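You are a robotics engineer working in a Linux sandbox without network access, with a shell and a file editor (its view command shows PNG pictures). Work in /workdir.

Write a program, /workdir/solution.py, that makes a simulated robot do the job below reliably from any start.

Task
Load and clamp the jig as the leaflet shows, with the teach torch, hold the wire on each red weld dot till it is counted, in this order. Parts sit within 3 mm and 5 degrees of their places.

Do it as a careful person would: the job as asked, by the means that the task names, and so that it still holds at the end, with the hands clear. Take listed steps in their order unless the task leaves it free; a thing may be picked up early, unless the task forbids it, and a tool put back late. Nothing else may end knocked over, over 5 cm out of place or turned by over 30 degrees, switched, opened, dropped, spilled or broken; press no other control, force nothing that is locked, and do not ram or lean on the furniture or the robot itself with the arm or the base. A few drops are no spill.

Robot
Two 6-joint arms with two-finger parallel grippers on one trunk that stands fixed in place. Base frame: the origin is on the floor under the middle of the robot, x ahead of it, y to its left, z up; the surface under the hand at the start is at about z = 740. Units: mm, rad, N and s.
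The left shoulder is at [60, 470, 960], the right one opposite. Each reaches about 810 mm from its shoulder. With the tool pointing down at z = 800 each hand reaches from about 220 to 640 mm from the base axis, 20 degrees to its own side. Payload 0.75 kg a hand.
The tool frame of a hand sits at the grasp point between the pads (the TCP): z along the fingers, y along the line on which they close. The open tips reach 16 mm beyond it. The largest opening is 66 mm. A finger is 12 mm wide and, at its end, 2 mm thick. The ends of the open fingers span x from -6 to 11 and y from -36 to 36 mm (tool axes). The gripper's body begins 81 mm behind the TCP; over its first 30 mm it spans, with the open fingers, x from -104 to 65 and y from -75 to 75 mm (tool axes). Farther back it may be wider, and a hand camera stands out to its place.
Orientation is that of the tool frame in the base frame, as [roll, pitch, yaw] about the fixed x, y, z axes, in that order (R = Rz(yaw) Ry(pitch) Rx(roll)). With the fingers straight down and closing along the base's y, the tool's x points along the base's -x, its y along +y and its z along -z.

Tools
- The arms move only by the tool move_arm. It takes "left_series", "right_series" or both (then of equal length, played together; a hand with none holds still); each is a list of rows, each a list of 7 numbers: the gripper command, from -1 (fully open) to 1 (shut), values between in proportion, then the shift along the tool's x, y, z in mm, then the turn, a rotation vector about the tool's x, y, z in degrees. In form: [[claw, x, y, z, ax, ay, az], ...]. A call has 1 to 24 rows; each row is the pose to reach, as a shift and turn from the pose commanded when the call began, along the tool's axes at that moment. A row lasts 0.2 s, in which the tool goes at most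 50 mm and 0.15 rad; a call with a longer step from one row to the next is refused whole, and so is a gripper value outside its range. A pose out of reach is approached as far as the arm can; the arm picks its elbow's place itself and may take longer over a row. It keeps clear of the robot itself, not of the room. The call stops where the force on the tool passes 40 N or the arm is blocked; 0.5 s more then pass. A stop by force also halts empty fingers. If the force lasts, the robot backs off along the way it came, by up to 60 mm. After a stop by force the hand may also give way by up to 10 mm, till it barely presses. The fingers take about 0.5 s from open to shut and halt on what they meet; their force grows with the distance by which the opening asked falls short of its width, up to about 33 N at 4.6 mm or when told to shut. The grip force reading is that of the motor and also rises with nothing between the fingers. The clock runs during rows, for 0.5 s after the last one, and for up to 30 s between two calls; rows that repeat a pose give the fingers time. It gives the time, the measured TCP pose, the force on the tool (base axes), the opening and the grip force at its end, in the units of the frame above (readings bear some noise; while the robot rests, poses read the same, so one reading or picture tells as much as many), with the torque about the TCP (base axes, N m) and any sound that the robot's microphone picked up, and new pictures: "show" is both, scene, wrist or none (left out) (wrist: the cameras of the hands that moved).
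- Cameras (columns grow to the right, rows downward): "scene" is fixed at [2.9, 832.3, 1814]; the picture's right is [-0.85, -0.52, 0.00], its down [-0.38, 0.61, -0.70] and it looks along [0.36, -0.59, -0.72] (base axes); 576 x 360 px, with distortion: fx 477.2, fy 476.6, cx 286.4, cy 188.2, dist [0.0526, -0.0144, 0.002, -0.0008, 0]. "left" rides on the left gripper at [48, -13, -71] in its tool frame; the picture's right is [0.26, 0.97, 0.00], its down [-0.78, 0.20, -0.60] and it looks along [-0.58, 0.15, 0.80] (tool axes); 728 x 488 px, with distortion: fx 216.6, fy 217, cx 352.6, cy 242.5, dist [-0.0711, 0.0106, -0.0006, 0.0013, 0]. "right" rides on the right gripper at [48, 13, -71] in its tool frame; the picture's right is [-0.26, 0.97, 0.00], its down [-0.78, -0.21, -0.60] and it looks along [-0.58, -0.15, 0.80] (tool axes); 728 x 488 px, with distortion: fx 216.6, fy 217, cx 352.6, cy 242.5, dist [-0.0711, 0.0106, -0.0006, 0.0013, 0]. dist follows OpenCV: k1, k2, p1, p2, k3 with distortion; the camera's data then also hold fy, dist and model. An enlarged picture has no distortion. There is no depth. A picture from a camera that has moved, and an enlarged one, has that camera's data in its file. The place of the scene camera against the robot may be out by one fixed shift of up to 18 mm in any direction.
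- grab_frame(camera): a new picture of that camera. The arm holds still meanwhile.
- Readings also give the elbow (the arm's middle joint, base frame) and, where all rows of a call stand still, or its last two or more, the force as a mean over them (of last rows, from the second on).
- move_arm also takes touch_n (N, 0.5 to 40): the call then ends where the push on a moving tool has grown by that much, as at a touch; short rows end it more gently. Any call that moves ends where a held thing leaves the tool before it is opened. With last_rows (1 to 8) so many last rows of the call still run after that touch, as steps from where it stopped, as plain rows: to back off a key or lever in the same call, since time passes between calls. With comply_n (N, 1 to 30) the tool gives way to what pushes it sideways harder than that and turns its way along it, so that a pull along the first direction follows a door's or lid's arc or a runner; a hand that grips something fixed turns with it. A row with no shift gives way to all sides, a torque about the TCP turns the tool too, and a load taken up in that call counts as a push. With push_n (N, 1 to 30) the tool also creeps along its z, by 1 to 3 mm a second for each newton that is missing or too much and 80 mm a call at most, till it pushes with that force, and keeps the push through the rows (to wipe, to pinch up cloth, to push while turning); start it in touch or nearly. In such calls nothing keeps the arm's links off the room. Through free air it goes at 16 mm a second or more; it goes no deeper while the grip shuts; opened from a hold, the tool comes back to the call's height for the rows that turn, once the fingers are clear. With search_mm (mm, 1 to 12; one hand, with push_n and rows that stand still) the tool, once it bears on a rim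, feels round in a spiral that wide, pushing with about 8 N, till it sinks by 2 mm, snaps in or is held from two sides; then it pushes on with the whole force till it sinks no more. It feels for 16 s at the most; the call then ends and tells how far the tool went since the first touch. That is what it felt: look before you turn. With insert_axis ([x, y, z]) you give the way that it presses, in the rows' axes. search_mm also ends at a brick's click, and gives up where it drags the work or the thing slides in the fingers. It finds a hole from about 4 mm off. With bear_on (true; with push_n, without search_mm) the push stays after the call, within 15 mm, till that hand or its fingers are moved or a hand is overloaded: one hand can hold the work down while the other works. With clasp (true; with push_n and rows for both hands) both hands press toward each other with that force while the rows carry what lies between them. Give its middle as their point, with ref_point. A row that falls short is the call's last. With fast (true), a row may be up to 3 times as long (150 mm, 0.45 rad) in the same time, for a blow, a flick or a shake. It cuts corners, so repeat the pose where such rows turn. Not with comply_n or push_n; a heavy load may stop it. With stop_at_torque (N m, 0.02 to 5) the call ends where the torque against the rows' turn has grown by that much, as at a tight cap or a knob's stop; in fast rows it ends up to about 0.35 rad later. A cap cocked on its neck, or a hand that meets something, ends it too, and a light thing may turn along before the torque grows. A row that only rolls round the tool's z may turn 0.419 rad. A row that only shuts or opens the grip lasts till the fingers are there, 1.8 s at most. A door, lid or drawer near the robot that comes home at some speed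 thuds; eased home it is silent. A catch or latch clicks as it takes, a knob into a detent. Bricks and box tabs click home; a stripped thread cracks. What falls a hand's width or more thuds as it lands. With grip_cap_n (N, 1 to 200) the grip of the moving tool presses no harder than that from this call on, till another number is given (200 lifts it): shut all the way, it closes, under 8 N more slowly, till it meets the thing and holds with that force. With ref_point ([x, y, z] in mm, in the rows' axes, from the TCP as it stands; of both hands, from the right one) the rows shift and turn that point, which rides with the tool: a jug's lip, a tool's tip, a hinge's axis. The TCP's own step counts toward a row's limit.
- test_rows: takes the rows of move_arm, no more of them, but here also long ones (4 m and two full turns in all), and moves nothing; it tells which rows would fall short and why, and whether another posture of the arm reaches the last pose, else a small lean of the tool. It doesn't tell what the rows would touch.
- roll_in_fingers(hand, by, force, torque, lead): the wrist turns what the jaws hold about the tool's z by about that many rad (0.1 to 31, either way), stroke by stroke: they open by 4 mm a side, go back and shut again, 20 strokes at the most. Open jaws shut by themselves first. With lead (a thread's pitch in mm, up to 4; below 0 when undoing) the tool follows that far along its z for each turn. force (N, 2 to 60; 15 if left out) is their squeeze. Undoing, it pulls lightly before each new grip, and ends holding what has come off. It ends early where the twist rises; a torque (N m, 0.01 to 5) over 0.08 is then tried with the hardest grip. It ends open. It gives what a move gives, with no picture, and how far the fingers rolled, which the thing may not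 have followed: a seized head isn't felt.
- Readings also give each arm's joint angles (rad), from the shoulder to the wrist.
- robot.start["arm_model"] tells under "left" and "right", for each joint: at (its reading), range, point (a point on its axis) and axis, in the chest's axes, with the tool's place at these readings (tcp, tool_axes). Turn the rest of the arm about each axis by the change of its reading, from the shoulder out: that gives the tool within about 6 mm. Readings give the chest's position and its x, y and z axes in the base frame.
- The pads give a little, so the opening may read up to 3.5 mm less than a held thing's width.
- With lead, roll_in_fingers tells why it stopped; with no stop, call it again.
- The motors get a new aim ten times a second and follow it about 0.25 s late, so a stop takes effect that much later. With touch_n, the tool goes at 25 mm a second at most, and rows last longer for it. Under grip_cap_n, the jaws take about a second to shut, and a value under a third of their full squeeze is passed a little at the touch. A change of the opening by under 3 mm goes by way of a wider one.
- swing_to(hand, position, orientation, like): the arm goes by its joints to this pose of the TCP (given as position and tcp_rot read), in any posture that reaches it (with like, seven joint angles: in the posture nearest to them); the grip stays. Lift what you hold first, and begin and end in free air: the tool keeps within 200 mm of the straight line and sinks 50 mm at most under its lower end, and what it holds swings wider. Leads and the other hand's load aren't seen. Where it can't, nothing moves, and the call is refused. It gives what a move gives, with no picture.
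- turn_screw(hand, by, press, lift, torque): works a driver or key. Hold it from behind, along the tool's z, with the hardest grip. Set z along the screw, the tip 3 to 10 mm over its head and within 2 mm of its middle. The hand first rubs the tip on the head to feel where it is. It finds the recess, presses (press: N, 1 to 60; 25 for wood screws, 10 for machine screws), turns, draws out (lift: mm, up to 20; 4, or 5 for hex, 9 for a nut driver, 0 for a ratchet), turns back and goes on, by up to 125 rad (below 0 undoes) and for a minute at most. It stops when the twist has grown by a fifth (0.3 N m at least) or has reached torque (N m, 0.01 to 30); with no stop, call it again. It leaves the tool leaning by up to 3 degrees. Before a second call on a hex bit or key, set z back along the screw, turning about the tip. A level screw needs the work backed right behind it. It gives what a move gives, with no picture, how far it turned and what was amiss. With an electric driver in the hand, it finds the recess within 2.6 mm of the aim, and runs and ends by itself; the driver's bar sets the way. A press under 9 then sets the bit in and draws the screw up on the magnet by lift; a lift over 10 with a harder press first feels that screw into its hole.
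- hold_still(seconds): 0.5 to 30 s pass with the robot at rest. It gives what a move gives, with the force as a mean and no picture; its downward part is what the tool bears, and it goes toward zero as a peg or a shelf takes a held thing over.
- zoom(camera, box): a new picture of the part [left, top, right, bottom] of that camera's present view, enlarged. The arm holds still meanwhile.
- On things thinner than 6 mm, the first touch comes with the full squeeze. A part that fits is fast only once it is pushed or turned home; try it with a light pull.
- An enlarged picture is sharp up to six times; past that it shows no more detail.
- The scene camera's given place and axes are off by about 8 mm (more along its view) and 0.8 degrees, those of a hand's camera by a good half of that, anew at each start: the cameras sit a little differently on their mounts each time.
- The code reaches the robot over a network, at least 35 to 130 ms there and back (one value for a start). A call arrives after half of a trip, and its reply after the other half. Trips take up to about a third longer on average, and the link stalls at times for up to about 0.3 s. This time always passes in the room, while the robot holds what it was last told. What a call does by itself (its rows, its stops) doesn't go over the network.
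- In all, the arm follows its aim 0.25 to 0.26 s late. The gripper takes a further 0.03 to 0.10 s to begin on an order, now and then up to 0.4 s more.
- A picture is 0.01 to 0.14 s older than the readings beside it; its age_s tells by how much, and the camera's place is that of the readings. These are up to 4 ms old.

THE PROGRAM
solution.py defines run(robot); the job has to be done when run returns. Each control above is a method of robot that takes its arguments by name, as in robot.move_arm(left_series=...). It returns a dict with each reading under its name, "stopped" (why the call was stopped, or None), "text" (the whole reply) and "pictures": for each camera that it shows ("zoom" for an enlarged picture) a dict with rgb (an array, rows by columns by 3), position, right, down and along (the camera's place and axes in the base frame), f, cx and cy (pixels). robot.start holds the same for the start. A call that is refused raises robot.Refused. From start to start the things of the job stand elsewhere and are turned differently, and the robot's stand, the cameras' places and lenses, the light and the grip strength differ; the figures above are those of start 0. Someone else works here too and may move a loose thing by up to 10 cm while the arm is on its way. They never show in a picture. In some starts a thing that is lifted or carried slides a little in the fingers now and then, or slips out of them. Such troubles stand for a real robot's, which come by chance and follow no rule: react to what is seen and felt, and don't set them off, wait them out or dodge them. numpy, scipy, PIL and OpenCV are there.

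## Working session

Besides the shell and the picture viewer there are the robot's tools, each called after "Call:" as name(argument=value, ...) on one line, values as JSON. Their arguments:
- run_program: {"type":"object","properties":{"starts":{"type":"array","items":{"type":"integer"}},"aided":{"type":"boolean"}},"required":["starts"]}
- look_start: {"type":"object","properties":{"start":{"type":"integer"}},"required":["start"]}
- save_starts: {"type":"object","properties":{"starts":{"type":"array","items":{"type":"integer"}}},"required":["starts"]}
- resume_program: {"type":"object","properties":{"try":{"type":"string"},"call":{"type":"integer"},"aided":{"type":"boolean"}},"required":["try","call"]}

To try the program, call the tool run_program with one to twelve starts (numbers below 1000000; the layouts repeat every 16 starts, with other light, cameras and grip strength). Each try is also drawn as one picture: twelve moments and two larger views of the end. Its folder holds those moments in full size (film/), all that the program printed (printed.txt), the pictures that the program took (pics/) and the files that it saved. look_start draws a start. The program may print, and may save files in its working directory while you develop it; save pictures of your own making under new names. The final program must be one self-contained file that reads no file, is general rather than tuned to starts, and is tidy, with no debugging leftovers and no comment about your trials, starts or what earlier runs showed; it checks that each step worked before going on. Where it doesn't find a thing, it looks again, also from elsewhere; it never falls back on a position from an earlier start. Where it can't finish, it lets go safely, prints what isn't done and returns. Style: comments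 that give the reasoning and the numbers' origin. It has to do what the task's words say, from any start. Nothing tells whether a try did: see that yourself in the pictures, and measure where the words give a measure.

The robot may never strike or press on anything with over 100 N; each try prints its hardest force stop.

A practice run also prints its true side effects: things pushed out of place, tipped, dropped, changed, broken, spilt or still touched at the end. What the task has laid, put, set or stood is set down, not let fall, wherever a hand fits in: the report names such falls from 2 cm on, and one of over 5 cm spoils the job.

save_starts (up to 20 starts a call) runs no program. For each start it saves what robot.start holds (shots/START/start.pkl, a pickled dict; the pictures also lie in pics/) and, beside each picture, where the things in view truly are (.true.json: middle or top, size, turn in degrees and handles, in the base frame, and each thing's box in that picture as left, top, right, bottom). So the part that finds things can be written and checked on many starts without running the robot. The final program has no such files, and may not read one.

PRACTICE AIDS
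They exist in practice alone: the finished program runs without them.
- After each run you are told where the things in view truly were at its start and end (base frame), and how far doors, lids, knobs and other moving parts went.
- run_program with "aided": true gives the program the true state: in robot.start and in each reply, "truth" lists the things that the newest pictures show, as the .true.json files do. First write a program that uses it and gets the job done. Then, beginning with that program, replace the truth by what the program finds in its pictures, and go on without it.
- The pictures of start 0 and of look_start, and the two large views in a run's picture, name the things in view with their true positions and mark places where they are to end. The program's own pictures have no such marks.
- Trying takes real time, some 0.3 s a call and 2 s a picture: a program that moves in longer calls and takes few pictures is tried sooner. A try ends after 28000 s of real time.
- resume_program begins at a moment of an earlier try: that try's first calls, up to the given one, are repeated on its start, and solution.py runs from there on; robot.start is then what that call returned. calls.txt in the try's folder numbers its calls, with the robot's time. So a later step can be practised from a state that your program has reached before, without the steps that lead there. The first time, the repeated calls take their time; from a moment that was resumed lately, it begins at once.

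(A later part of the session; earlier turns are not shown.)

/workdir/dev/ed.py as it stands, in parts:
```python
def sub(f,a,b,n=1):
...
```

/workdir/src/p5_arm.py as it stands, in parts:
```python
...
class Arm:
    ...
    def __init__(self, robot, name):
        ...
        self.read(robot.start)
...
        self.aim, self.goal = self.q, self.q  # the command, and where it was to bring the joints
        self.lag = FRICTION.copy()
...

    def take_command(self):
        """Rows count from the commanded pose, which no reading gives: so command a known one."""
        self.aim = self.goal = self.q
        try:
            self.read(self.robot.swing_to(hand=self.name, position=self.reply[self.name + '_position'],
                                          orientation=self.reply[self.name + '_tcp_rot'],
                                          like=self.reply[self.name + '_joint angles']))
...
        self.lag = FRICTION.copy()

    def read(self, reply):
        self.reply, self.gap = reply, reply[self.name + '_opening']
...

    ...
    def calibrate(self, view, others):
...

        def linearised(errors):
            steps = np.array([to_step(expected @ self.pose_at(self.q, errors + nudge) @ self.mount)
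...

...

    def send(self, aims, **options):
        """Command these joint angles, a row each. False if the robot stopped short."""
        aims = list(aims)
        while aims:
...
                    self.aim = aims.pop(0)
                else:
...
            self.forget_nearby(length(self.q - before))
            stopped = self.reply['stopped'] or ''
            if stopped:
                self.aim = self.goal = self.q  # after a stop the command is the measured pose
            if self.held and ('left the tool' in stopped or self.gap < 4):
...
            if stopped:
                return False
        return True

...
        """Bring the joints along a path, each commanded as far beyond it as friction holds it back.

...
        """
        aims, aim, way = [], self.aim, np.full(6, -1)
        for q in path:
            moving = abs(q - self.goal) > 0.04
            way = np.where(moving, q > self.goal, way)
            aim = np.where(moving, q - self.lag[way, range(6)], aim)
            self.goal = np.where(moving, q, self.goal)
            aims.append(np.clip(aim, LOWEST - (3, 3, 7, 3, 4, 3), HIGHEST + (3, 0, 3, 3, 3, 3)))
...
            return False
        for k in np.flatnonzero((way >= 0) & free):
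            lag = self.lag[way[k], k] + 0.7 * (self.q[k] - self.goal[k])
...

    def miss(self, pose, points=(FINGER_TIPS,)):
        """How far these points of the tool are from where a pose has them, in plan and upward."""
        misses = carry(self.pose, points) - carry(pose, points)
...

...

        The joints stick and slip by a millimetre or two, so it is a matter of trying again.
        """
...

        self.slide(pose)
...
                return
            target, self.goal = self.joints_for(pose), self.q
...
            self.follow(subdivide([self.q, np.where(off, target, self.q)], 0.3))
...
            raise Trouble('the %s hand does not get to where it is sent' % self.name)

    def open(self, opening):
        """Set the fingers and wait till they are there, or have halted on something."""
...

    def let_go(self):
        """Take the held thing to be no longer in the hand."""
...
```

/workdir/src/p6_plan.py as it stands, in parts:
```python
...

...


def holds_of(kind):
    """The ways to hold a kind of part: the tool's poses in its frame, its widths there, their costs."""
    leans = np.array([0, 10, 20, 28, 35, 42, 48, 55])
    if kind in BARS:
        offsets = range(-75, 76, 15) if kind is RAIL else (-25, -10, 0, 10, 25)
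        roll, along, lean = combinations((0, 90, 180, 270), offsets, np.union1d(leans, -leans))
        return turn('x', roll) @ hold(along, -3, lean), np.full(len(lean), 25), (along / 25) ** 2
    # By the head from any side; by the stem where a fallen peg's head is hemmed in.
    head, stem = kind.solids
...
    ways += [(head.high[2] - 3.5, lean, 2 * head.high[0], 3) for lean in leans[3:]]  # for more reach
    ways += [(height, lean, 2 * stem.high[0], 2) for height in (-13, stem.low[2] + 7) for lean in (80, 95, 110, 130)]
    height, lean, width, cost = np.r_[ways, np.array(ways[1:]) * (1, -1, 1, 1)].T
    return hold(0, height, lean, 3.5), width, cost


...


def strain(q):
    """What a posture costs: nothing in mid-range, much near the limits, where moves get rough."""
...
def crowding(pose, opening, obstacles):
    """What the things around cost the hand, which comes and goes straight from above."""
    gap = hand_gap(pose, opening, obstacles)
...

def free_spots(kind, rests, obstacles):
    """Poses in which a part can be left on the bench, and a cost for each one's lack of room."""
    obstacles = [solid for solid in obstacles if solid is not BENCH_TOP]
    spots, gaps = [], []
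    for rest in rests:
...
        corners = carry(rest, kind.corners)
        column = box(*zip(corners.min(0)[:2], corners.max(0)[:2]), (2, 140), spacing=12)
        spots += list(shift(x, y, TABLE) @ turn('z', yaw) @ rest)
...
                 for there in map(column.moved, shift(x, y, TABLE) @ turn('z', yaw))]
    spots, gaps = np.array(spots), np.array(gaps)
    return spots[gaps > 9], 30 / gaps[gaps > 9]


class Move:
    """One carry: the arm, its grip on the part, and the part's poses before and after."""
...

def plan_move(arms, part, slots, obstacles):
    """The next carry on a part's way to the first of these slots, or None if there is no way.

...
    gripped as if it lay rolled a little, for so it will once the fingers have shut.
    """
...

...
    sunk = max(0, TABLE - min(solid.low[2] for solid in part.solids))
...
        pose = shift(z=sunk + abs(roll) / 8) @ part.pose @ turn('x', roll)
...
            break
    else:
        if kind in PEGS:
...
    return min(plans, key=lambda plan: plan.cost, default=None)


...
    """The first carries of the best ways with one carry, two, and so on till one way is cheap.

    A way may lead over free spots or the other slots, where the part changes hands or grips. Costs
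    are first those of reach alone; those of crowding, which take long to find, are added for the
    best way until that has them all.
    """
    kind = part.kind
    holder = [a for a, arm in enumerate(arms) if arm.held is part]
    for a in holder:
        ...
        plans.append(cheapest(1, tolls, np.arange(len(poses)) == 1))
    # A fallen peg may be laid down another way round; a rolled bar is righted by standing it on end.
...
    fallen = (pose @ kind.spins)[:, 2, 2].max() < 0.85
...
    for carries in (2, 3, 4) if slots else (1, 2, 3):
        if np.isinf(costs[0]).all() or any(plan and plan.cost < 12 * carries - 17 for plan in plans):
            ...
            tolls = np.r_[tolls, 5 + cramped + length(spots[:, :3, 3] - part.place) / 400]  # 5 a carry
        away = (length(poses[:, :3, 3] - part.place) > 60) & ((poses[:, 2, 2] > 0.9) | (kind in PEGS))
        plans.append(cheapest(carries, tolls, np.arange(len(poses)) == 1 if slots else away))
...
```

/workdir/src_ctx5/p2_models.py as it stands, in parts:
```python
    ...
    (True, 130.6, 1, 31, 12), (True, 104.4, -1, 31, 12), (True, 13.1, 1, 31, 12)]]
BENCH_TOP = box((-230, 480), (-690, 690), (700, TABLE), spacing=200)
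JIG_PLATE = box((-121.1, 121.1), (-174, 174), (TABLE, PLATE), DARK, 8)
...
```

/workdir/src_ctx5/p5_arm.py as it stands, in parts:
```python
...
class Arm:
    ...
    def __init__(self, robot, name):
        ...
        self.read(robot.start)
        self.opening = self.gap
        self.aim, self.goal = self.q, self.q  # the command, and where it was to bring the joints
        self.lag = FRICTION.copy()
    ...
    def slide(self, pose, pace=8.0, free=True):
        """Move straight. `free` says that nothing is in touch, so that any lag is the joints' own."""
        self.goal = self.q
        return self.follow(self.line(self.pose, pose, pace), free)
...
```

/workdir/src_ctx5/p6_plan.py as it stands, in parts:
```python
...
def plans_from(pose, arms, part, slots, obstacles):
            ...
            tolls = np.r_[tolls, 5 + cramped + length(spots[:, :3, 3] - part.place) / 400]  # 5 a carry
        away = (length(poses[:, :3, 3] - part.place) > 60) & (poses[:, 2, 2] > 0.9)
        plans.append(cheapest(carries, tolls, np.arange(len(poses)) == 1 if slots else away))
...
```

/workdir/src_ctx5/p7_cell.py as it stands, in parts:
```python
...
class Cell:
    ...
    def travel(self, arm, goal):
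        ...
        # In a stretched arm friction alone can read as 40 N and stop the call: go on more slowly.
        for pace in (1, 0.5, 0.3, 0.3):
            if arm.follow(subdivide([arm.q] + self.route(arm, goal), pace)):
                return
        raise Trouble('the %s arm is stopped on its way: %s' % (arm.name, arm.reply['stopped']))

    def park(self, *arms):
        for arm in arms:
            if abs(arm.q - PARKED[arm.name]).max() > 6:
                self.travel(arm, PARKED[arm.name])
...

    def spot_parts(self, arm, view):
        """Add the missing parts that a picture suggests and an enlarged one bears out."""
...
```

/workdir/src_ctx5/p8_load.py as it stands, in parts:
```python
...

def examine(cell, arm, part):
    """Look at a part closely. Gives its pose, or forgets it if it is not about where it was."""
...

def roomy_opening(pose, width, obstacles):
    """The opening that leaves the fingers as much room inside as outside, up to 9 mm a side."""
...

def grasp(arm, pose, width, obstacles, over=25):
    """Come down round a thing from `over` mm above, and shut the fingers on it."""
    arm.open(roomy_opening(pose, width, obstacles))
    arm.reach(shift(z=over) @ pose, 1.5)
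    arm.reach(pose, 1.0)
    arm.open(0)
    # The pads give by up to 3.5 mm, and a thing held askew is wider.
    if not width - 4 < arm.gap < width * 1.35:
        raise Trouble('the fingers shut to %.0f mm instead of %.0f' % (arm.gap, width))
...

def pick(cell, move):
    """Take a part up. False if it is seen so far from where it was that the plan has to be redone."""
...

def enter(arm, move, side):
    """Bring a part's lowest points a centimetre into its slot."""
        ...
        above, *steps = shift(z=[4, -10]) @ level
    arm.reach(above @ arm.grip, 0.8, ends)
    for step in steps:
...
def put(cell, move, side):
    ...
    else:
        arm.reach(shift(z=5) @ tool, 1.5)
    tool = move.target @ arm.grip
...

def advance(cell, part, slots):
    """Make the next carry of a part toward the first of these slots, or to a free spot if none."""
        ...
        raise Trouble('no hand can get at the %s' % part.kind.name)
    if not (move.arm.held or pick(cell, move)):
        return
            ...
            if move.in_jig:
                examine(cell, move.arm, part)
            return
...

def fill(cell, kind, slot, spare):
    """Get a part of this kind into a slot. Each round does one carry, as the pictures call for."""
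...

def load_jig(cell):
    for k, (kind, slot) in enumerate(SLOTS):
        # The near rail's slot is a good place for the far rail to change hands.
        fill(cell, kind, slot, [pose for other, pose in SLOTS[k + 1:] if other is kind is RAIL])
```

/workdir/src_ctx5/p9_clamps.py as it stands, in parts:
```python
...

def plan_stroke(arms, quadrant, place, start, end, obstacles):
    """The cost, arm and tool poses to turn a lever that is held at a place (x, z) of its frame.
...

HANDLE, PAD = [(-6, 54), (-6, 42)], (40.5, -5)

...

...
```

```bash
cd /workdir/dev && export OMP_NUM_THREADS=1 OPENBLAS_NUM_THREADS=1
cp -r ../src ../src_ctx5 && python3 - <<'E'
from ed import *
# ---- arm
sub('p5_arm.py',"self.opening = self.gap\n","self.opening = min(self.gap, 66)\n")
between('p5_arm.py','    def take_command','    def read','''    def take_command(self):
        """Rows count from the commanded pose, which no reading gives: so command a known one."""
        self.aim = self.goal = self.q
        try:
            self.read(self.robot.swing_to(hand=self.name, position=self.reply[self.name + '_position'],
                                          orientation=self.reply[self.name + '_tcp_rot'],
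                                          like=self.reply[self.name + '_joint angles']))
        except self.robot.Refused:
            self.aim = self.q - FRICTION.mean(0)
        self.lag = FRICTION.copy()

''')
between('p5_arm.py','    def send','    def line','''    def send(self, aims, **options):
        """Command these joint angles, a row each. False if the robot stopped short."""
        aims = list(aims)
        while aims:
            start, steps = inverse(link_poses(self.aim)[-1]), [np.zeros(6)]
            # A rotation vector turns over at 180 degrees, so a call ends well before that.
            while aims and len(steps) <= 24 and length(steps[-1][3:]) < 120:
                step = to_step(start @ link_poses(aims[0])[-1])
                if (length((step - steps[-1]).reshape(2, 3)) < (48, 8.3)).all():
                    steps.append(step)
                    self.aim = aims.pop(0)
                else:
                    aims.insert(0, (self.aim + aims[0]) / 2)
            before, rows = self.q, np.insert(steps[1:], 0, 1 - self.opening / 33, axis=1).tolist()
            self.read(self.robot.move_arm(**{self.name + '_series': rows}, **({} if aims else options)))
            self.forget_nearby(length(self.q - before))
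            stopped = self.reply['stopped'] or ''
            if stopped:
                self.aim = self.goal = self.q  # after a stop the command is the measured pose
            if self.held and ('left the tool' in stopped or self.gap < 4):
                raise Trouble('the %s slipped out of the fingers' % self.let_go().kind.name)
            if stopped:
                return False
        return True

    def follow(self, path, free=True):
        """Bring the joints along a path, each commanded as far beyond it as friction holds it back.

        `free` says that nothing is in touch, so that any lag is the joints' own and can be learnt.
        """
        aims, aim, way = [], self.aim, np.full(6, -1)
        for q in path:
            moving = abs(q - self.goal) > 0.04
            way = np.where(moving, q > self.goal, way)
            aim = np.where(moving, q - self.lag[way, range(6)], aim)
            self.goal = np.where(moving, q, self.goal)
            aims.append(np.clip(aim, LOWEST - (3, 3, 7, 3, 4, 3), HIGHEST + (3, 0, 3, 3, 3, 3)))
        if not self.send(aims + aims[-1:]):
            return False
        for k in np.flatnonzero((way >= 0) & free):
            lag = self.lag[way[k], k] + 0.7 * (self.q[k] - self.goal[k])
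            self.lag[way[k], k] = np.clip(lag, FRICTION[way[k], k] - 1.8, FRICTION[way[k], k] + 1.8)
        return True

''')
sub('p5_arm.py','''        """Move straight. `free` says that nothing is in touch, so that any lag is the joints' own."""\n''','')
between('p5_arm.py','    def miss','    def open','''    def miss(self, pose, points=(FINGER_TIPS,)):
        """How far these points of the tool are from where a pose has them, in plan and upward."""
        misses = carry(self.pose, points) - carry(pose, points)
        return np.array([length(misses[:, :2]).max(), max(misses[:, 2], key=abs)])

    def reach(self, pose, tolerances, points=(FINGER_TIPS,)):
        """Move straight to a pose, and nudge the joints till the miss is within these tolerances.

        The joints stick and slip by a millimetre or two, so it is a matter of trying again.
        """
        def misses(wrist):
            return carry(self.pose_at(np.r_[self.q[:3], wrist]), points) - carry(pose, points)

        self.slide(pose)
        for tries in range(8):
            if (abs(self.miss(pose, points)) < np.multiply(tolerances, 1 + tries / 7)).all():
                return
            target, self.goal = self.joints_for(pose), self.q
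            # The wrist sticks least, so it makes up for what the other joints lack, if that is little.
            wrist = least_squares(lambda wrist: np.r_[misses(wrist)[:, :2].ravel(), (wrist - target[3:]) / 3], target[3:]).x
            if abs(wrist - target[3:]).max() < 1.3 and abs(misses(wrist)[:, 2]).max() < 0.8 * tolerances[1]:
                target = np.r_[self.q[:3], wrist]
            off = abs(target - self.q) > (0.06, 0.15, 0.15, 0.1, 0.08, 0.2)
            self.follow(subdivide([self.q, np.where(off, target, self.q)], 0.3))
        if (abs(self.miss(pose, points)) > np.add(tolerances, 3)).any():
            raise Trouble('the %s hand does not get to where it is sent' % self.name)

''')
# ---- planner
between('p6_plan.py','def hold(','def strain','''def hold(along, height, lean, deep=0.0, skew=0.0):
    """The tool's pose, leaning about y and skewed about itself, its tips `deep` beyond (along, 0, height)."""
    return shift(along, 0, height) @ turn('y', 180 + lean) @ turn('z', skew) @ shift(z=deep) @ shift(*-FINGER_TIPS)


def holds_of(kind):
    """The ways to hold a kind of part: the tool's poses in its frame, its widths there, their costs."""
    leans = np.array([0, 10, 20, 28, 35, 42, 48, 55])
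    if kind in BARS:
        offsets = range(-75, 76, 15) if kind is RAIL else (-25, -10, 0, 10, 25)
        roll, along, lean = combinations((0, 90, 180, 270), offsets, np.union1d(leans, -leans))
        return turn('x', roll) @ hold(along, -3, lean), np.full(len(lean), 25), (along / 25) ** 2
    # By the head from any side; by the stem where a fallen peg's head is hemmed in.
    head, stem = kind.solids
    ways = [(max(7, head.high[2] / 2), lean, 2 * head.high[0], 0) for lean in (*leans, 65, 80, 95, 110)]
    ways += [(head.high[2] - 3.5, lean, 2 * head.high[0], 3) for lean in leans[3:]]  # for more reach
    ways += [(height, lean, 2 * stem.high[0], 2) for height in (-13, stem.low[2] + 7) for lean in (80, 95, 110, 130)]
    height, lean, width, cost = np.r_[ways, np.array(ways[1:]) * (1, -1, 1, 1)].T
    return hold(0, height, lean, 3.5), width, cost


def makeshift_holds(arms, kind, pose, obstacles):
    """The six best of the shallow and skewed holds on the head of a peg at this pose."""
    lean, skew = combinations(range(-130, 131, 5), (-30, -15, 0, 15, 30))
    holds, awkward = hold(0, kind.high[2] / 2, lean, 1.2, skew), 3 + abs(skew) / 10
    widths = 20 * np.cos(np.radians(skew)) + 12 * np.sin(np.radians(abs(skew)))
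    tools = pose @ kind.spins @ holds[:, None]
    costs = np.min([reach_cost(arm, tools) for arm in arms], 0) + awkward[:, None]
    for h, s in np.argwhere(np.isfinite(costs)):
        costs[h, s] += crowding(tools[h, s], widths[h] + 8, obstacles)
    best = np.argsort(costs.min(1))[:6]
    return holds[best], widths[best], awkward[best]


''')
between('p6_plan.py','def free_spots','class Move','''def free_spots(kind, rests, obstacles):
    """Poses in which a part can be left on the bench, and a cost for each one's lack of room."""
    obstacles = [solid for solid in obstacles if solid is not BENCH_TOP]
    spots, gaps = [], []
    for rest in rests:
        yaws = range(0, 360, 30) if rest is not kind.rests[0] else range(0, 180, 30) if kind in BARS else [0]
        x, y, yaw = combinations(np.arange(-180, 200, 30), np.arange(-300, 460, 30), yaws)
        corners = carry(rest, kind.corners)
        column = box(*zip(corners.min(0)[:2], corners.max(0)[:2]), (2, 140), spacing=12)
        spots += list(shift(x, y, TABLE) @ turn('z', yaw) @ rest)
        gaps += [clearance([there], obstacles, min(25, there.low[0] - BENCH_TOP.low[0] - 15))
                 for there in map(column.moved, shift(x, y, TABLE) @ turn('z', yaw))]
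    spots, gaps = np.array(spots), np.array(gaps)
    return spots[gaps > 9], 30 / gaps[gaps > 9]


''')
between('p6_plan.py','def plan_move','    holder = [','''def plan_move(arms, part, slots, obstacles):
    """The next carry on a part's way to the first of these slots, or None if there is no way.

    With no slots, the way ends anywhere on the bench. A bar that no hand reaches squarely is
    gripped as if it lay rolled a little, for so it will once the fingers have shut.
    """
    def easy(plan):
        tool = plan.source @ plan.grip
        return plan.arm.held or reach_cost(plan.arm, tool[None]) + crowding(tool, plan.width + 8, obstacles) < 7

    kind, holds, plans = part.kind, holds_of(part.kind), []
    sunk = max(0, TABLE - min(solid.low[2] for solid in part.solids))
    for roll in (0, 10, -10, 18, -18, 26, -26) if kind in BARS else [0]:
        pose = shift(z=sunk + abs(roll) / 8) @ part.pose @ turn('x', roll)
        plans += plans_from(pose, *holds, arms, part, slots, obstacles)
        if any(map(easy, plans)):
            break
    else:
        if kind in PEGS:
            holds = map(np.concatenate, zip(holds, makeshift_holds(arms, kind, pose, obstacles)))
            plans += plans_from(pose, *holds, arms, part, slots, obstacles)
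    return min(plans, key=lambda plan: plan.cost, default=None)


def plans_from(pose, holds, widths, awkward, arms, part, slots, obstacles):
    """The first carries of the best ways with one carry, two, and so on till one way is cheap.

    A way may lead over free spots or the other slots, where the part changes hands or grips. Costs
    are first those of reach alone; those of crowding, which take long to find, are added for the
    best way until that has them all.
    """
    kind = part.kind
''')
between('p6_plan.py',"    # A fallen peg may be laid down","    for carries in","""    # A fallen peg may be laid down another way round; a rolled bar is righted by standing it on end.
    # A pin is too slender to be stood on its tip.
    fallen = (pose @ kind.spins)[:, 2, 2].max() < 0.85
    rests = [kind.rests[k] for k in ([1] if kind is PIN else [0] if not fallen else [0, 1] if kind is BUSH else [0, 4])]
""")
sub('p6_plan.py',"& (poses[:, 2, 2] > 0.9)","& ((poses[:, 2, 2] > 0.9) | (kind in PEGS))")
E
sed -i 's/if slots else p.pose\[2,2\]>.9)/if slots else True)/' t3.py
(time python3 t3.py 0 33 2 3 4 5 6 7) 2>&1 | grep -v '^$\|user\|sys' & python3 t3.py 8 9 10 11 12 13 14 15 > /tmp/o2; wait; cat /tmp/o2
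```

```text
0 c(8)r-10 c(7)r-0 ra(17)l+42@45 ra(9)l+42@45 ma(1)l-10 pl(10)l-0,r+20 ma(10)l-0,r+10 pi(3)r-42 pi(2)r+35 pi(1)r-10 bu(2)l-28 bu(2)r+20 bu(2)r+10 bu(2)r-10 9
33 c(7)r+10 c(7)r-0 c(9)r-65 ra(16)r+28@60 ra(20)l-0,r-28@-60 ma(11)l+20@10,r+20 pl(9)l+10@10,r-10 ma(9)l-0,r-10 pi(2)r+35 pi(1)r-0 pi(1)r+10 bu(8)r-55 bu(1)r-0 bu(1)r-10 bu(2)r-10 25
2 c(8)r-28 ra(13)l-48@-45 ra(9)l-48@-45 ma(6)l-10 pl(10)l-0,r+20 ma(10)l+10,r+10 pi(3)r-42 pi(1)r+20 pi(1)r-10 bu(5)r-42 bu(2)r+20 bu(2)r-28 bu(19)r-110,r+35 18
3 c(7)r-0 ra(29)l+20@45,r+20@60 ra(9)l-48@-45 ma(1)l+10 pl(10)l-0,r+20 ma(11)l-0,r+10 pi(5)r-42 pi(1)r+20 pi(1)r-0 bu(3)l-28 bu(2)r+20 bu(2)r+10 bu(2)r-10 9
4 c(7)r-0 ra(20)l+42@45,r-0 ra(9)l+42@45 ma(6)l+35 pl(9)l-0,r-0 ma(9)l-0,r-0 pi(2)r+35 pi(1)r-0 pi(2)r-35 bu(2)r+20 bu(1)r-0 bu(2)r-10 bu(1)r-10 9
5 c(7)l-0 c(7)r-0 ra(11)l-48@-45 ra(9)l+20@60 ma(1)l+10 pl(10)l+10,r+20 ma(11)l+20,r-20 pi(4)l+42 pi(1)r-20 pi(1)r+10 bu(2)r-20 bu(1)r-0 bu(1)r-0 bu(2)r-20 8
6 c(8)r-20 c(7)r-0 c(7)r-0 c(7)r-0 ra(27)l+42@45,r-48@-45 ra(10)l+48@45 ma(5)l+28 pl(10)l-0,r+20 ma(10)l-0,r+20 pi(4)r-42 pi(1)r+20 pi(5)r-42 bu(4)r+42 bu(2)r-20 bu(2)r-20 bu(1)r-0 9
7 c(7)l-20 c(9)l+35 ra(11)l+20@60 ra(1)l-0 ma(2)l-10@-10 pl(1)l+10 maFAIL pi(4)l-35 pi(1)l+20 pi(4)r+35 bu(3)l+35 bu(1)l-0 bu(3)r+28 bu(6)r-42 17
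real	1m45.142s
8 c(7)r-0 c(10)r-35 ra(13)l-48@-45 ra(9)l+20@60 ma(1)l-10 pl(13)l+10@10,r+20 ma(10)l+10,r+10 pi(3)r-42 pi(1)r+20 pi(4)r-42 bu(5)r-42 bu(2)r+20 bu(2)r-20 bu(2)r+10 10
9 c(7)r-10 ra(6)r-0 ra(9)l-48@-45 ma(3)r+28 pl(12)l+20@10,r+28 ma(17)l+35@25,r-28 pi(8)r+35 pi(1)r-20 pi(0)r-0 bu(3)r-35 bu(1)r-10 bu(2)r-0 bu(1)r-0 14
10 c(8)l+20 c(7)l-20 c(7)l-0 ra(2)l-0 ra(1)l-0 ma(5)l+28 pl(1)l-0 ma(2)l+20 pi(15)l+35 pi(4)r-42 pi(2)r+20 bu(2)l+20 bu(1)l-0 buFAIL bu(1)l-0 24
11 c(8)r+10 ra(11)r+28@60 ra(9)r-48@-45 ma(1)r-0 pl(9)l-0,r-0 ma(9)l-0,r-0 pi(2)r-28 pi(0)r-0 pi(0)r-0 bu(1)r-10 bu(2)r+10 bu(17)r+80,r+35 bu(2)r+10 22
12 c(7)r-0 c(7)r+10 c(7)l+20 ra(19)l-0,r-42@-45 ra(11)l-48@-45 ma(10)l+28 pl(10)l-0,r+20 ma(12)l-28,r+20 pi(3)r-42 pi(1)r-20 pi(1)r-0 bu(5)r-42 bu(2)r-20 bu(2)r-20 bu(1)r-0 13
13 c(8)r+20 ra(10)l+20@60 ra(1)l-0 ma(1)l-0 pl(1)l+10 ma(12)l+10,r+10 pi(16)r-42,l+42 pi(2)r+35 pi(2)r+28 bu(2)l+20 bu(24)r-100,l+35 bu(3)r+28 bu(1)r-10 22
14 c(7)l-20 ra(12)l+20@60 ra(1)l-0 ma(1)l-0 pl(3)l-10 ma(11)l+10,r+10 pi(25)r-55,l+55 pi(2)r+35 pi(1)r+10 bu(11)l+35 bu(1)l-0 bu(3)r+28 bu(2)l+20 16
15 c(7)r-0 c(7)r-0 ra(11)l-0,r-0 ra(10)l-48@-45 ma(18)l+42@25,r-0 pl(9)l-0,r-0 ma(9)l-0,r-0 pi(1)r+10 pi(1)r-20 pi(1)r+20 bu(1)r-10 bu(1)r-0 bu(1)r+10 bu(2)r-20 18
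```

```bash
cd /workdir/dev && export OMP_NUM_THREADS=1 OPENBLAS_NUM_THREADS=1 && cat > tmp.py <<'E'
from t3 import *
for s in (0,2,6,9,10,13):
    out=[]
    for e in [e for e in index(f'010_start{s}') if e['tag']=='look_at'][:8]:
        v=get(e)['view']; xs=np.arange(-300,-170,1.)
        for y in (-150,150):
            P=np.c_[xs,xs*0+y,xs*0+740]
            if v.shows(P,[]).all():
                c=sample(v.rgb,v.project(P)); k=(c[:,0]-c[:,2]); out.append(int(xs[2+np.argmax(k[4:]-k[:-4])]))
    print(s,out)
arms,parts,oth=world(7); print([(p.kind.name[:2],*p.place[:2].astype(int).tolist()) for p in parts])
print(min((min(x.low[0] for p in world(s)[1] for x in p.solids).round(),s) for s in range(16)))
E
python3 tmp.py
```

```text
0 [-228, -227, -228, -226, -265]
2 [-231, -228, -227, -229, -227, -179, -229, -239, -220]
6 [-227, -227, -227, -226, -282, -229, -183, -229]
9 [-226, -228, -227, -226, -228, -226, -228, -227, -185, -173, -236]
10 [-282, -228, -280, -229, -184, -229]
13 [-228, -173, -228, -228, -226, -229, -229, -175, -289]
[('ra', 42, 221), ('ra', -4, 326), ('ma', -179, 27), ('pl', -28, 468), ('ma', -165, 423), ('bu', -9, -35), ('bu', 77, -37), ('bu', -135, -127), ('bu', 205, -217), ('pi', 140, 7), ('pi', 130, -294), ('pi', -184, -164)]
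(np.float64(-212.0), 13)
```

```bash
cd /workdir/dev && export OMP_NUM_THREADS=1 OPENBLAS_NUM_THREADS=1 && python3 - <<'E'
from ed import *
between('p6_plan.py','def free_spots','class Move','''def free_spots(kind, rests, obstacles):
    """Poses in which a part can be left on the bench, and a cost for each one's lack of room."""
    obstacles = [solid for solid in obstacles if solid is not BENCH_TOP]
    # Only the strip in front of the jig is in easy reach of both hands, so it is searched more finely.
    places = shift(*np.c_[combinations(range(-195, -140, 15), range(-255, 256, 15)),
                          combinations(range(-165, 200, 36), range(-300, 460, 36))], TABLE)
    spots, gaps = [], []
    for rest in rests:
        yaws = range(0, 360, 30) if rest is not kind.rests[0] else range(0, 180, 30) if kind in BARS else [0]
        frames, corners = (places[:, None] @ turn('z', yaws)).reshape(-1, 4, 4), carry(rest, kind.corners)
        column = box(*zip(corners.min(0)[:2], corners.max(0)[:2]), (2, 140), spacing=12)
        edge = BENCH_TOP.low[0] + (12 if kind in PEGS else 4)  # a peg may roll
        spots += list(frames @ rest)
        gaps += [clearance([there], obstacles, min(25, there.low[0] - edge)) for there in map(column.moved, frames)]
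    spots, gaps = np.array(spots), np.array(gaps)
    return spots[gaps > 8], 30 / gaps[gaps > 8]


''')
sub('p2_models.py','box((-230, 480)','box((-228, 480)')
E
python3 t3.py 7 10 & python3 t3.py 13 14 > /tmp/o2; wait; cat /tmp/o2
```

```text
7 c(7)l-20 c(9)l+35 ra(11)l+20@60 ra(1)l-0 ma(2)l-10@-10 pl(1)l+10 ma(13)l-10,r+10 pi(4)l-35 pi(1)l+20 pi(4)r+35 bu(3)l+28 bu(1)l-0 bu(3)r+28 bu(6)r-42 7
10 c(8)l+20 c(7)l-20 c(7)l-0 ra(2)l-0 ra(1)l-0 ma(5)l+28 pl(1)l-0 ma(2)l+20 pi(15)l+35 pi(4)r-42 pi(2)r+20 bu(1)l+10 bu(1)l-0 buFAIL bu(1)l-0 33
13 c(8)r+20 ra(10)l+20@60 ra(1)l-0 ma(1)l-0 pl(1)l+10 ma(12)l-10,r+10 pi(16)r-42,l+42 pi(2)r+35 pi(2)r+28 bu(1)l+10 bu(2)l+20 bu(24)r-100,r-48 bu(2)r-20 40
14 c(7)l-20 ra(12)l+20@60 ra(1)l-0 ma(1)l-0 pl(3)l-10 ma(12)l-20,r+10 pi(26)r-55,l+55 pi(2)r+35 pi(1)r+10 bu(11)l+35 bu(1)l-0 bu(3)r+28 bu(1)r-10 22
```

```bash
cd /workdir/dev && export OMP_NUM_THREADS=1 OPENBLAS_NUM_THREADS=1 && cat > tmp.py <<'E'
from t3 import *
arms,parts,oth=world(10); obs=FIXED+sum([t.solids for t in [Thing(k,T) for k,T in SLOTS[:11]]+oth],[])
print([(p.kind.name[:2],*p.place[:2].astype(int).tolist()) for p in parts if p.kind in PEGS])
for y in eval(sys.argv[1]):
    row=[]
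    for hd in (-75,-50,-30,-15,0,20,40):
        x=123+30*np.cos(np.radians(hd))+5*abs(np.sin(np.radians(hd))); P=turn('z',hd)@BUSH.rests[1]; c=carry(P,(0,0,6)); P=shift(x-c[0],y-c[1],740)@P
        H,W,A=map(np.concatenate,zip(holds_of(BUSH),makeshift_holds(arms,BUSH,P,obs))); T=P@BUSH.spins@H[:,None]; best=(99,'-')
        for a in arms:
            c=reach_cost(a,T)+A[:,None]/2
            for h,s in np.argwhere(c<20): best=min(best,(round(c[h,s]+min(99,crowding(T[h,s],W[h]+8,obs))),a.name[0]))
        row.append('%2d%s'%best)
    print(y,*row,flush=True)
E
python3 tmp.py "(-85,-95,-105)" & python3 tmp.py "(-115,-130,-150)" > /tmp/o2; wait; tail -3 /tmp/o2
```

```text
[('bu', 150, -75), ('bu', 53, -104), ('bu', 56, -56), ('bu', 65, 81), ('pi', 111, -288), ('pi', 167, -106), ('pi', 195, -169)]
-85 99- 99- 99- 99- 99- 99- 99-
-95 99- 99- 99- 99- 99- 15r 11r
-105 99- 99- 15r 13r 13r 11r  9r
-115 99- 99- 12r 12r  9r  8r  8r
-130 99- 99- 11r  8r  7r  6r  6r
-150 99- 14r  7r  6r  5r  5r  5r
```

```bash
cd /workdir/dev && export OMP_NUM_THREADS=1 OPENBLAS_NUM_THREADS=1 && python3 - <<'E'
from ed import *
open('/workdir/src/p6_plan.py','a').write('''

def plan_drag(arms, part, obstacles):
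    """The arm, and its first and last pose, to roll or drag a part sideways under its shut fingertips."""
    k = 2 if part.kind in PEGS else 0
    across, strokes = unit(np.cross(part.pose[:3, k], (0, 0, 1))), []
    for along in np.linspace(part.kind.low[k], part.kind.high[k], 8)[1:-1]:
        column = part.place + along * part.pose[:3, k] + np.outer(range(20), (0, 0, 1))
        crest = column[np.min([solid.distance(column) for solid in part.solids], 0) < 0.5][-1]
        for arm, way in itertools.product(arms, (across, -across)):
            room = clearance(moved(part.solids, shift(*25 * way + (0, 0, 30))), obstacles, 30)
            azimuth, lean, roll = combinations(heading(crest - arm.shoulder[:3, 3]) + np.arange(-30, 31, 30),
                                               range(0, 56, 5), (0, 180))
            tools = shift(*crest) @ turn('z', azimuth) @ hold(0, 0, -lean, 0, roll)
            tools = shift(z=5 * np.sin(np.radians(lean)) - 4) @ tools  # the tips' lower corner 4 mm deep
            tools = np.stack([tools, shift(*30 * way) @ tools], 1) - (shift(*4 * way) - shift())
            costs = reach_cost(arm, tools, 30).mean(1) - room
            strokes += [(costs[i] + sum(crowding(tool, 0, obstacles) for tool in tools[i]), arm, *tools[i])
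                        for i in np.argsort(costs)[:6] if np.isfinite(costs[i])]
    cost, *stroke = min(strokes, key=lambda stroke: stroke[0], default=[np.inf])
    if np.isinf(cost):
        raise Trouble('no hand can get at a %s' % part.kind.name)
    return stroke
''')
sub('p6_plan.py',"np.stack([tools, shift(*30 * way) @ tools], 1) - (shift(*4 * way) - shift())","np.stack([shift(*-4 * way) @ tools, shift(*30 * way) @ tools], 1)")
sub('p5_arm.py','''    def let_go(self):''','''    def take(self, thing, pose):
        """Take a thing that was at this pose to be in the hand, whose fingers have centred it."""
        grip = inverse(pose) @ self.pose
        axis = np.eye(3)[2 if thing.kind in PEGS else 0]
        self.held, self.grip = thing, grip @ shift(y=carry(inverse(grip), carry(grip, FINGER_TIPS) * axis)[1])

    def let_go(self):''')
# ---- cell
between('p7_cell.py',"        for pace in (1, 0.5","    def park","""        for pace in (1, 0.5, 0.3, 0.3):
            if arm.follow(subdivide([arm.q] + self.route(arm, goal), pace)):
                if abs(arm.q - goal).max() < 3:
                    return
                arm.take_command()  # friction explains no such miss
        raise Trouble('the %s arm does not get through: %s' % (arm.name, arm.reply['stopped']))

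""")
between('p7_cell.py','    def spot_parts',None,'''    def spot_parts(self, arm, view, thorough):
        """Add the missing parts that a picture suggests and an enlarged one bears out."""
        closes = []
        for group in ([RAIL], [PLAIN, MARKED], [PIN], [BUSH]):
            find = bar_suspects if group[0] in BARS else peg_suspects
            for ends in find(view, group[0], self.loose()) if any(map(self.missing, group)) else []:
                kinds, beneath = list(filter(self.missing, group)), view.on_level([view.project(ends.mean(0))], TABLE + 8)
                if not kinds or not view.shows(beneath, [solid for part in self.parts for solid in part.solids]).all():
                    continue
                around = np.concatenate([circle(8) * 36 + end for end in ends])
                if not any(close.frames(around).all() for close in closes):
                    closes.append(self.enlarge(arm.name, view, around))
                close = next((close for close in closes if close.frames(around).all()), closes[-1])
                part = identify(close, kinds, ends, self.obstacles(), thorough)
                if part and clearance(part.solids, self.obstacles()) > -5:
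                    self.parts.append(part)

    def survey(self, kinds, looks, near=None):
        """Look over the bench, first near a given place, till no part of these kinds is missing."""
        spots = [(0, 0), (0, 330), (0, -330), (160, -160), (-150, -150), (150, 100), (0, -480), (-150, 200), (0, 520)]
        if near is not None:
            spots = sorted([near[:2], *spots], key=lambda spot: length(near[:2] - spot))
        sides = [(0, 0), (-0.6, 0.3), (0.2, -0.6), (0.2, 0.6)]
        for (i, spot), (j, side) in sorted(itertools.product(enumerate(spots), enumerate(sides)),
                                           key=lambda way: way[0][0] + way[1][0] * (6 if near is None else 1.5))[:looks]:
            if any(map(self.missing, kinds)):
                arm = self.nearest_arm(spot)
                self.spot_parts(arm, self.look_at(arm, (*spot, PLATE), 230 if j else 300, side), j or near is not None)
''')
# ---- load
between('p8_load.py','def examine','def roomy_opening','''def examine(cell, arm, part, in_slot=False):
    """Measure a part from close by, or forget it if it is not about where it was."""
    view, kind, before = cell.look(arm), part.kind, part.pose
    close = cell.close_up(arm, view, kind, before)
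    yaws = (0, -8, 8) if kind in PEGS and before[2, 2] < 0.9 else [0]
    fit = best_fit(close, kind, shift(*part.place) @ turn('z', yaws) @ shift(*-part.place) @ before, cell.obstacles(part))
    cell.parts = [other for other in cell.parts if (
        fit.share > SURE - 0.05 if other is part else other.done or not is_gone(view, other, cell.obstacles(other)))]
    if part in cell.parts:
        seen = fit.pose if in_slot else settled(close, kind, fit.pose)
        part.put(min(seen @ kind.spins, key=lambda pose: abs(pose - before).sum()))
    cell.spot_parts(arm, view, part not in cell.parts)
    if part not in cell.parts:
        raise Trouble('the %s is not where it was' % kind.name)


def check_grip(cell, arm):
    """Look at the held thing. It can slide along the pads and swing between them; a peg can also twist."""
    kind, view = arm.held.kind, cell.look(arm)
    close, pads = cell.close_up(arm, view, kind, arm.load_pose), arm.pose @ shift(*FINGER_TIPS)

    def fit_near(pose, rough):
        return measure(close, kind, pose, cell.obstacles(), pads, sigmas(2.5, 0.5, 3, 2, 2.5, 1), rough)

    fit = fit_near(arm.load_pose, False)
    if fit.share < 0.65:
        swing, other = combinations(range(-90, 91, 9), range(-2, 3))
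        slips = turn('y', swing) @ (turn('z', 12 * other) if kind in PEGS else shift(x=9 * other))
        ranked = sorted((fit_near(pose, True) for pose in pads @ slips @ inverse(pads) @ arm.load_pose),
                        key=lambda rough: -rough.evidence)
        slipped = max((fit_near(rough.pose, False) for rough in ranked[:3]), key=lambda fine: fine.evidence)
        if slipped.share > fit.share + 0.1:
            fit = slipped
    if fit.share > 0.45:
        arm.grip = inverse(fit.pose) @ arm.pose
    arm.held.put(arm.load_pose)


''')
sub('p8_load.py',"arm.reach(shift(z=over) @ pose, 1.5)\n    arm.reach(pose, 1.0)","arm.reach(shift(z=25) @ pose, (1.5, 5))\n    arm.reach(pose, (1, 1.8))")
sub('p8_load.py',', over=25):','):'); sub('p8_load.py',"from `over` mm above","from above")
sub('p8_load.py',"width - 4 < arm.gap < width * 1.35","0.7 * width < arm.gap < 1.35 * width")
between('p8_load.py','def pick','def enter','''def hover(cell, arm, tool):
    """Go over a grasp, as low as the wide open hand is free."""
    above = next(pose for pose in shift(z=range(45, 400, 10)) @ tool if hand_gap(pose, 66, cell.obstacles()) > 8)
    arm.opening = 66
    cell.travel(arm, arm.joints_for(above))


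def approach(cell, arm, part, tool):
    """Look at a part from over a grasp. Gives how it has moved, or None if that calls for a new plan."""
    planned = part.pose
    hover(cell, arm, tool)
    examine(cell, arm, part)
    return part.pose @ inverse(planned) if distance_between(part.kind, part.pose, planned) < 7 else None


def pick(cell, move):
    """Take a part up, unless it is seen too far from where it was."""
    arm, part = move.arm, move.part
    change = approach(cell, arm, part, move.source @ move.grip)
    if change is None:
        return False
    tool = change @ move.source @ move.grip
    grasp(arm, tool, move.width, cell.obstacles(part))
    arm.take(part, change @ move.source)
    drag = way_out(part, tool, move.width, cell.obstacles())
    if drag[:2, 3].any():
        arm.reach(shift(z=1) @ drag @ tool, (3, 5))
    rise(arm, 45)
    return True


def draw_out(cell, part):
    """Stroke a part that no hand can get round toward where there is more room, and find it again."""
    arm, first, last = plan_drag(cell.arms, part, cell.obstacles(part))
    change = approach(cell, arm, part, first)
    if change is not None:
        arm.open(0)
        arm.reach(shift(z=10) @ change @ first, (1, 2))
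        arm.slide(change @ first, 4, free=False)
        arm.follow(arm.line(change @ first, change @ last, 2.5), free=False)
        rise(arm, 50)
        cell.parts.remove(part)
        cell.survey([part.kind], 8, part.place)


''')
sub('p8_load.py',"arm.reach(above @ arm.grip, 0.8, ends)","arm.reach(above @ arm.grip, (0.8, 2.2), ends)")
sub('p8_load.py',"arm.reach(shift(z=5) @ tool, 1.5)","arm.reach(shift(z=6) @ tool, (3, 2))")
between('p8_load.py','def advance','    if not (move.arm.held or pick','''def advance(cell, move, slots):
    """Make a carry toward the first of these slots, or to a free spot if there are none."""
    part = move.part
''')
sub('p8_load.py',"examine(cell, move.arm, part)","examine(cell, move.arm, part, in_slot=True)")
between('p8_load.py','def fill','def load_jig','''def next_move(cell, kind, slots):
    """The part to move next, its move if there is one, and the slots that it is bound for."""
    loose = sorted((part for part in cell.parts if not part.done), key=lambda part: length(part.place - slots[0][:3, 3]))
    wishes = [(part, []) for part in loose if part.kind is not kind and in_the_way(part)]
    wishes = wishes or [(part, slots) for part in loose if part.kind is kind]
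    first = wishes[0][0]
    if clearance(first.solids, moved(kind.solids, slots[0])) < 10:
        wishes = wishes[:1]
    wishes += [(part, []) for part in loose if part is not first and clearance(part.solids, first.solids, 30) < 30]
    for part, places in wishes:
        move = plan_move(cell.arms, part, places, cell.obstacles(part))
        if move:
            return part, move, places
    return first, None, []


def fill(cell, kind, slots):
    """Get a part of this kind into the first slot. Each round does one carry, as the pictures call for."""
    trouble = 'it does not come to sit right'
    for _ in range(16):
        if all(part.done for part in cell.parts if part.kind is kind):
            cell.survey([kind], 30)
        spare = [part for part in cell.parts if part.kind is kind and not part.done]
        if not spare:
            raise Trouble('no picture shows the next %s' % kind.name)
        for part in spare:
            if distance_between(kind, part.pose, slots[0]) < 2.8:  # the task allows 3 mm
                part.done = True
                part.put(slots[0])
                return
        part, move, places = next_move(cell, kind, slots)
        try:
            if move:
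                advance(cell, move, places)
            else:
                draw_out(cell, part)
        except Trouble as error:
            trouble = error
            print('Trying again: %s.' % error)
            recover(cell)
            cell.parts = [other for other in cell.parts if other is not part]
            cell.survey([part.kind], 8, part.place)
    raise Trouble('a %s is not loaded: %s' % (kind.name, trouble))


''')
between('p8_load.py','def load_jig',None,'''def load_jig(cell):
    # A first look at the jig calibrates each arm.
    for arm in cell.arms:
        cell.spot_parts(arm, cell.look_at(arm, (0, 0, PLATE)), False)
    cell.survey(BARS + PEGS, 10)
    for k, (kind, slot) in enumerate(SLOTS):
        # The near rail's slot is a good place for the far rail to change hands.
        fill(cell, kind, [slot] + [pose for other, pose in SLOTS[k + 1:] if other is kind is RAIL])
''')
sub('p7_cell.py',"[(0, 0), (0, 330), (0, -330), (160, -160), (-150, -150), (150, 100), (0, -480), (-150, 200), (0, 520)]","[(0, -330), (0, 330), (160, -160), (-150, -150), (0, 0), (150, 100), (0, -480), (-150, 200), (0, 520)]")
# ---- clamps
between('p9_clamps.py','HANDLE, PAD','def shut_clamps','''# Where a lever can be held: x and z in its frame, and its width there.
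HANDLE, PAD = [(-6.6, 54, 16.5), (-5.2, 42, 16.5)], [(40.5, -5, 13)]


def swing_lever(cell, lever, arm, tools, width):
    """Grip a lever and take it along these tool poses, or till its toggle clicks."""
    hover(cell, arm, tools[0])
    cell.look(arm)
    grasp(arm, tools[0], width, cell.obstacles(lever))
    for pace in (0.35, 0.2, 0.15):  # friction may read as 40 N and stop the call
        rest = tools[length(tools[:, :3, 3] - arm.pose[:3, 3]).argmin():]
        if arm.follow(subdivide([arm.q, *arm.joints_for(rest)], pace), free=False) or 'click' in arm.reply['text']:
            break
    arm.open(roomy_opening(arm.pose, width, cell.obstacles(lever)))
    rise(arm, 70)


def shut_clamp(cell, k):
    lever, quadrant = cell.levers[k], QUADRANTS[k]
    arm, angles = cell.nearest_arm(lever.place), []
    for side in ((0, 0), (0, 0.4), (0, -0.4), (-0.4, 0)) * 2:
        try:
            angle = read_lever(cell, arm, cell.look_at(arm, lever.place, 240, side), k)
            if angle < 3:
                return
            # An open handle may be out of reach; the lever's other end then brings it up.
            for places, end in ((HANDLE, -2), (PAD, 25)):
                strokes = [plan_stroke(other, quadrant, place, angle, end, cell.obstacles(lever))
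                           for place in places for other in cell.arms if angle > end]
                strokes = sorted(filter(None, strokes), key=lambda stroke: stroke[0])
                if strokes:
                    break
            else:
                raise Trouble('no hand can get at a clamp')
            # Where a stroke has left the lever as it was, the next best one is tried.
            _, arm, tools, width = strokes[sum(abs(angle - earlier) < 8 for earlier in angles) % len(strokes)]
            angles.append(angle)
            swing_lever(cell, lever, arm, tools, width)
            lever.put(lever_pose(quadrant, max(end, 0)))
        except Trouble as error:
            print('Trying again: %s.' % error)
            recover(cell)
    raise Trouble('a clamp does not shut')


''')
between('p9_clamps.py','def plan_stroke','# Where a lever','''def plan_stroke(arm, quadrant, place, start, end, obstacles):
    """The cost, the arm, its tool's poses and the width, to turn a lever that it holds at a place.

    Handle and pad are round, so the fingers may close on them from any side, and the lever can
    swing between the pads: the hand's lean against the lever changes evenly along the stroke.
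    """
    def tool(angle, spin, lean):
        return lever_pose(quadrant, angle) @ shift(x, 0, z) @ turn('z', spin) @ hold(0, 0, lean, 4)

    x, z, width = place
    angles = np.linspace(start, end, 2 + int((start - end) / 12))
    spins, leans = np.arange(0, 360, 15), np.arange(-160, 161, 5)
    tools = tool(angles, spins[:, None, None], leans[:, None])
    costs = reach_cost(arm, tools) + np.sin(np.radians(spins))[:, None, None] ** 2
    first, last = combinations(*[range(len(leans))] * 2)
    ways, steps, known = np.linspace(first, last, len(angles)).T.round().astype(int), np.arange(len(angles)), set()
    far_end = [solid for solid in LEVER.solids if solid.distance(np.array([x, 0, z])) > 25]
    while True:
        totals = costs[:, ways, steps].mean(-1) + abs(first - last) / 30
        s, w = np.unravel_index(totals.argmin(), totals.shape)
        if np.isinf(totals[s, w]):
            return None
        new = {(s, lean, step) for lean, step in zip(ways[w], steps)} - known
        if not new:
            angle, lean = np.linspace((start, leans[ways[w, 0]]), (end, leans[ways[w, -1]]), 2 + int((start - end) / 4)).T
            return totals[s, w], arm, tool(angle, spins[s], lean), width
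        for _, lean, step in new:
            # The lever's other end is in the way too; only at the ends of the stroke do the fingers open.
            around = obstacles + moved(far_end, lever_pose(quadrant, angles[step]))
            costs[s, lean, step] += crowding(tools[s, lean, step], width + 8 * (step in (0, steps[-1])), around)
        known |= new


''')
E
cat > b_grip.py <<'E'
import sys; sys.path.insert(0,'/workdir/dev'); from lib import *
import collections
R=collections.defaultdict(list)
for s in (13,0,2,9,14,1,6,10):
    I=index(f'010_start{s}')
    for a,e in zip(I,I[1:]):
        if e['tag']!='zoom' or e['side']=='scene': continue
        th=[Thing(KN[n],p) for n,p in e['things']]
        if a['tag']=='check_grip':
            d=get(e); pads=d['tool']@shift(*FINGER_TIPS); t=min(th,key=lambda t:min(x.distance(pads[:3,3]) for x in t.solids))
            f=measure(d['view'],t.kind,t.pose,FIXED+[x for o in th if o is not t for x in o.solids],pads,sigmas(2.5,.5,3,2,2.5,1)); R['grip '+t.kind.name[:2]].append((round(f.share,2),len(f.contour)))
        elif a['tag']=='examine':
            v=get(e)['view']; t=min([t for t in th if t.kind in BARS+PEGS],key=lambda t:length(v.project(t.place)-v.size/2))
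            f=best_fit(v,t.kind,[t.pose],FIXED+[x for o in th if o is not t for x in o.solids]); seat=any(k is t.kind and distance_between(k,p,t.pose)<.1 for k,p in SLOTS)
            R[('seat ' if seat else 'exam ')+t.kind.name[:2]].append((round(f.share,2),round(distance_between(t.kind,f.pose,t.pose),1)))
        elif a['tag']=='look_at' and len(R['lever'])<40 and e['n']%2 and s in (0,6,2):
            v=get(e,False)['view']; q=(1,1)
            if length(v.project(carry(lever_pose(q,0),(-10,0,22)))-v.size/2)>40: continue
            v=get(e)['view']; oth=FIXED+[x for o in th if length(o.place-(98,42,792))>1 for x in o.solids]; P=lever_pose(q,np.arange(0,101,10))
            f=max((measure(v,LEVER,p,oth,p,sigmas(1,1,1,.3,3,.3)) for p in P),key=lambda f:f.evidence); R['lever'].append((round(f.share,2),round(-to_step(inverse(P[0])@f.pose)[4],1)))
for k in sorted(R): print(k,*['%g/%g'%x for x in R[k][:26]])
E
python3 b_grip.py
```

```text
exam bu 0.94/3.9 0.69/1.9 0.73/2.4 0.63/0.6 0.68/0.8 0.67/2.2 0.67/1 0.67/3.1 0.66/1 0.65/1.8 0.65/1.4 0.73/3.4 0.74/3.3 0.63/0.5 0.72/2.2 0.7/1.6 0.63/0.6 0.68/2 0.7/2.3 0.69/2 0.69/2.2 0.79/0.5 0.71/1.3 0.61/0.7
exam ma 0.95/1.3 0.97/2.1 0.96/1.5
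exam pi 0.95/1.1 0.82/2.4 0.95/2.4 0.95/1.1
exam pl 0.95/3.6
exam ra 0.95/3 0.93/1.9 0.91/3.1
grip bu 0.81/63 0.77/84
grip ma 0.84/266 0.83/261 0.93/256 0.87/250 0.87/250
grip pi 0.94/49 0.68/73 0.84/55 0.82/49 0.86/51 0.88/46 0.86/48
grip pl 0.86/181 0.83/179 0.81/181 0.8/179
grip ra 0.87/256 0.88/257 0.92/316 0.94/317
lever
seat ma 0.91/0.9 0.97/0.6
seat pi 0.87/0.5 0.92/0.4 0.85/1.1
seat pl 0.96/0.6
seat ra 0.96/2.3 0.97/1.7
```

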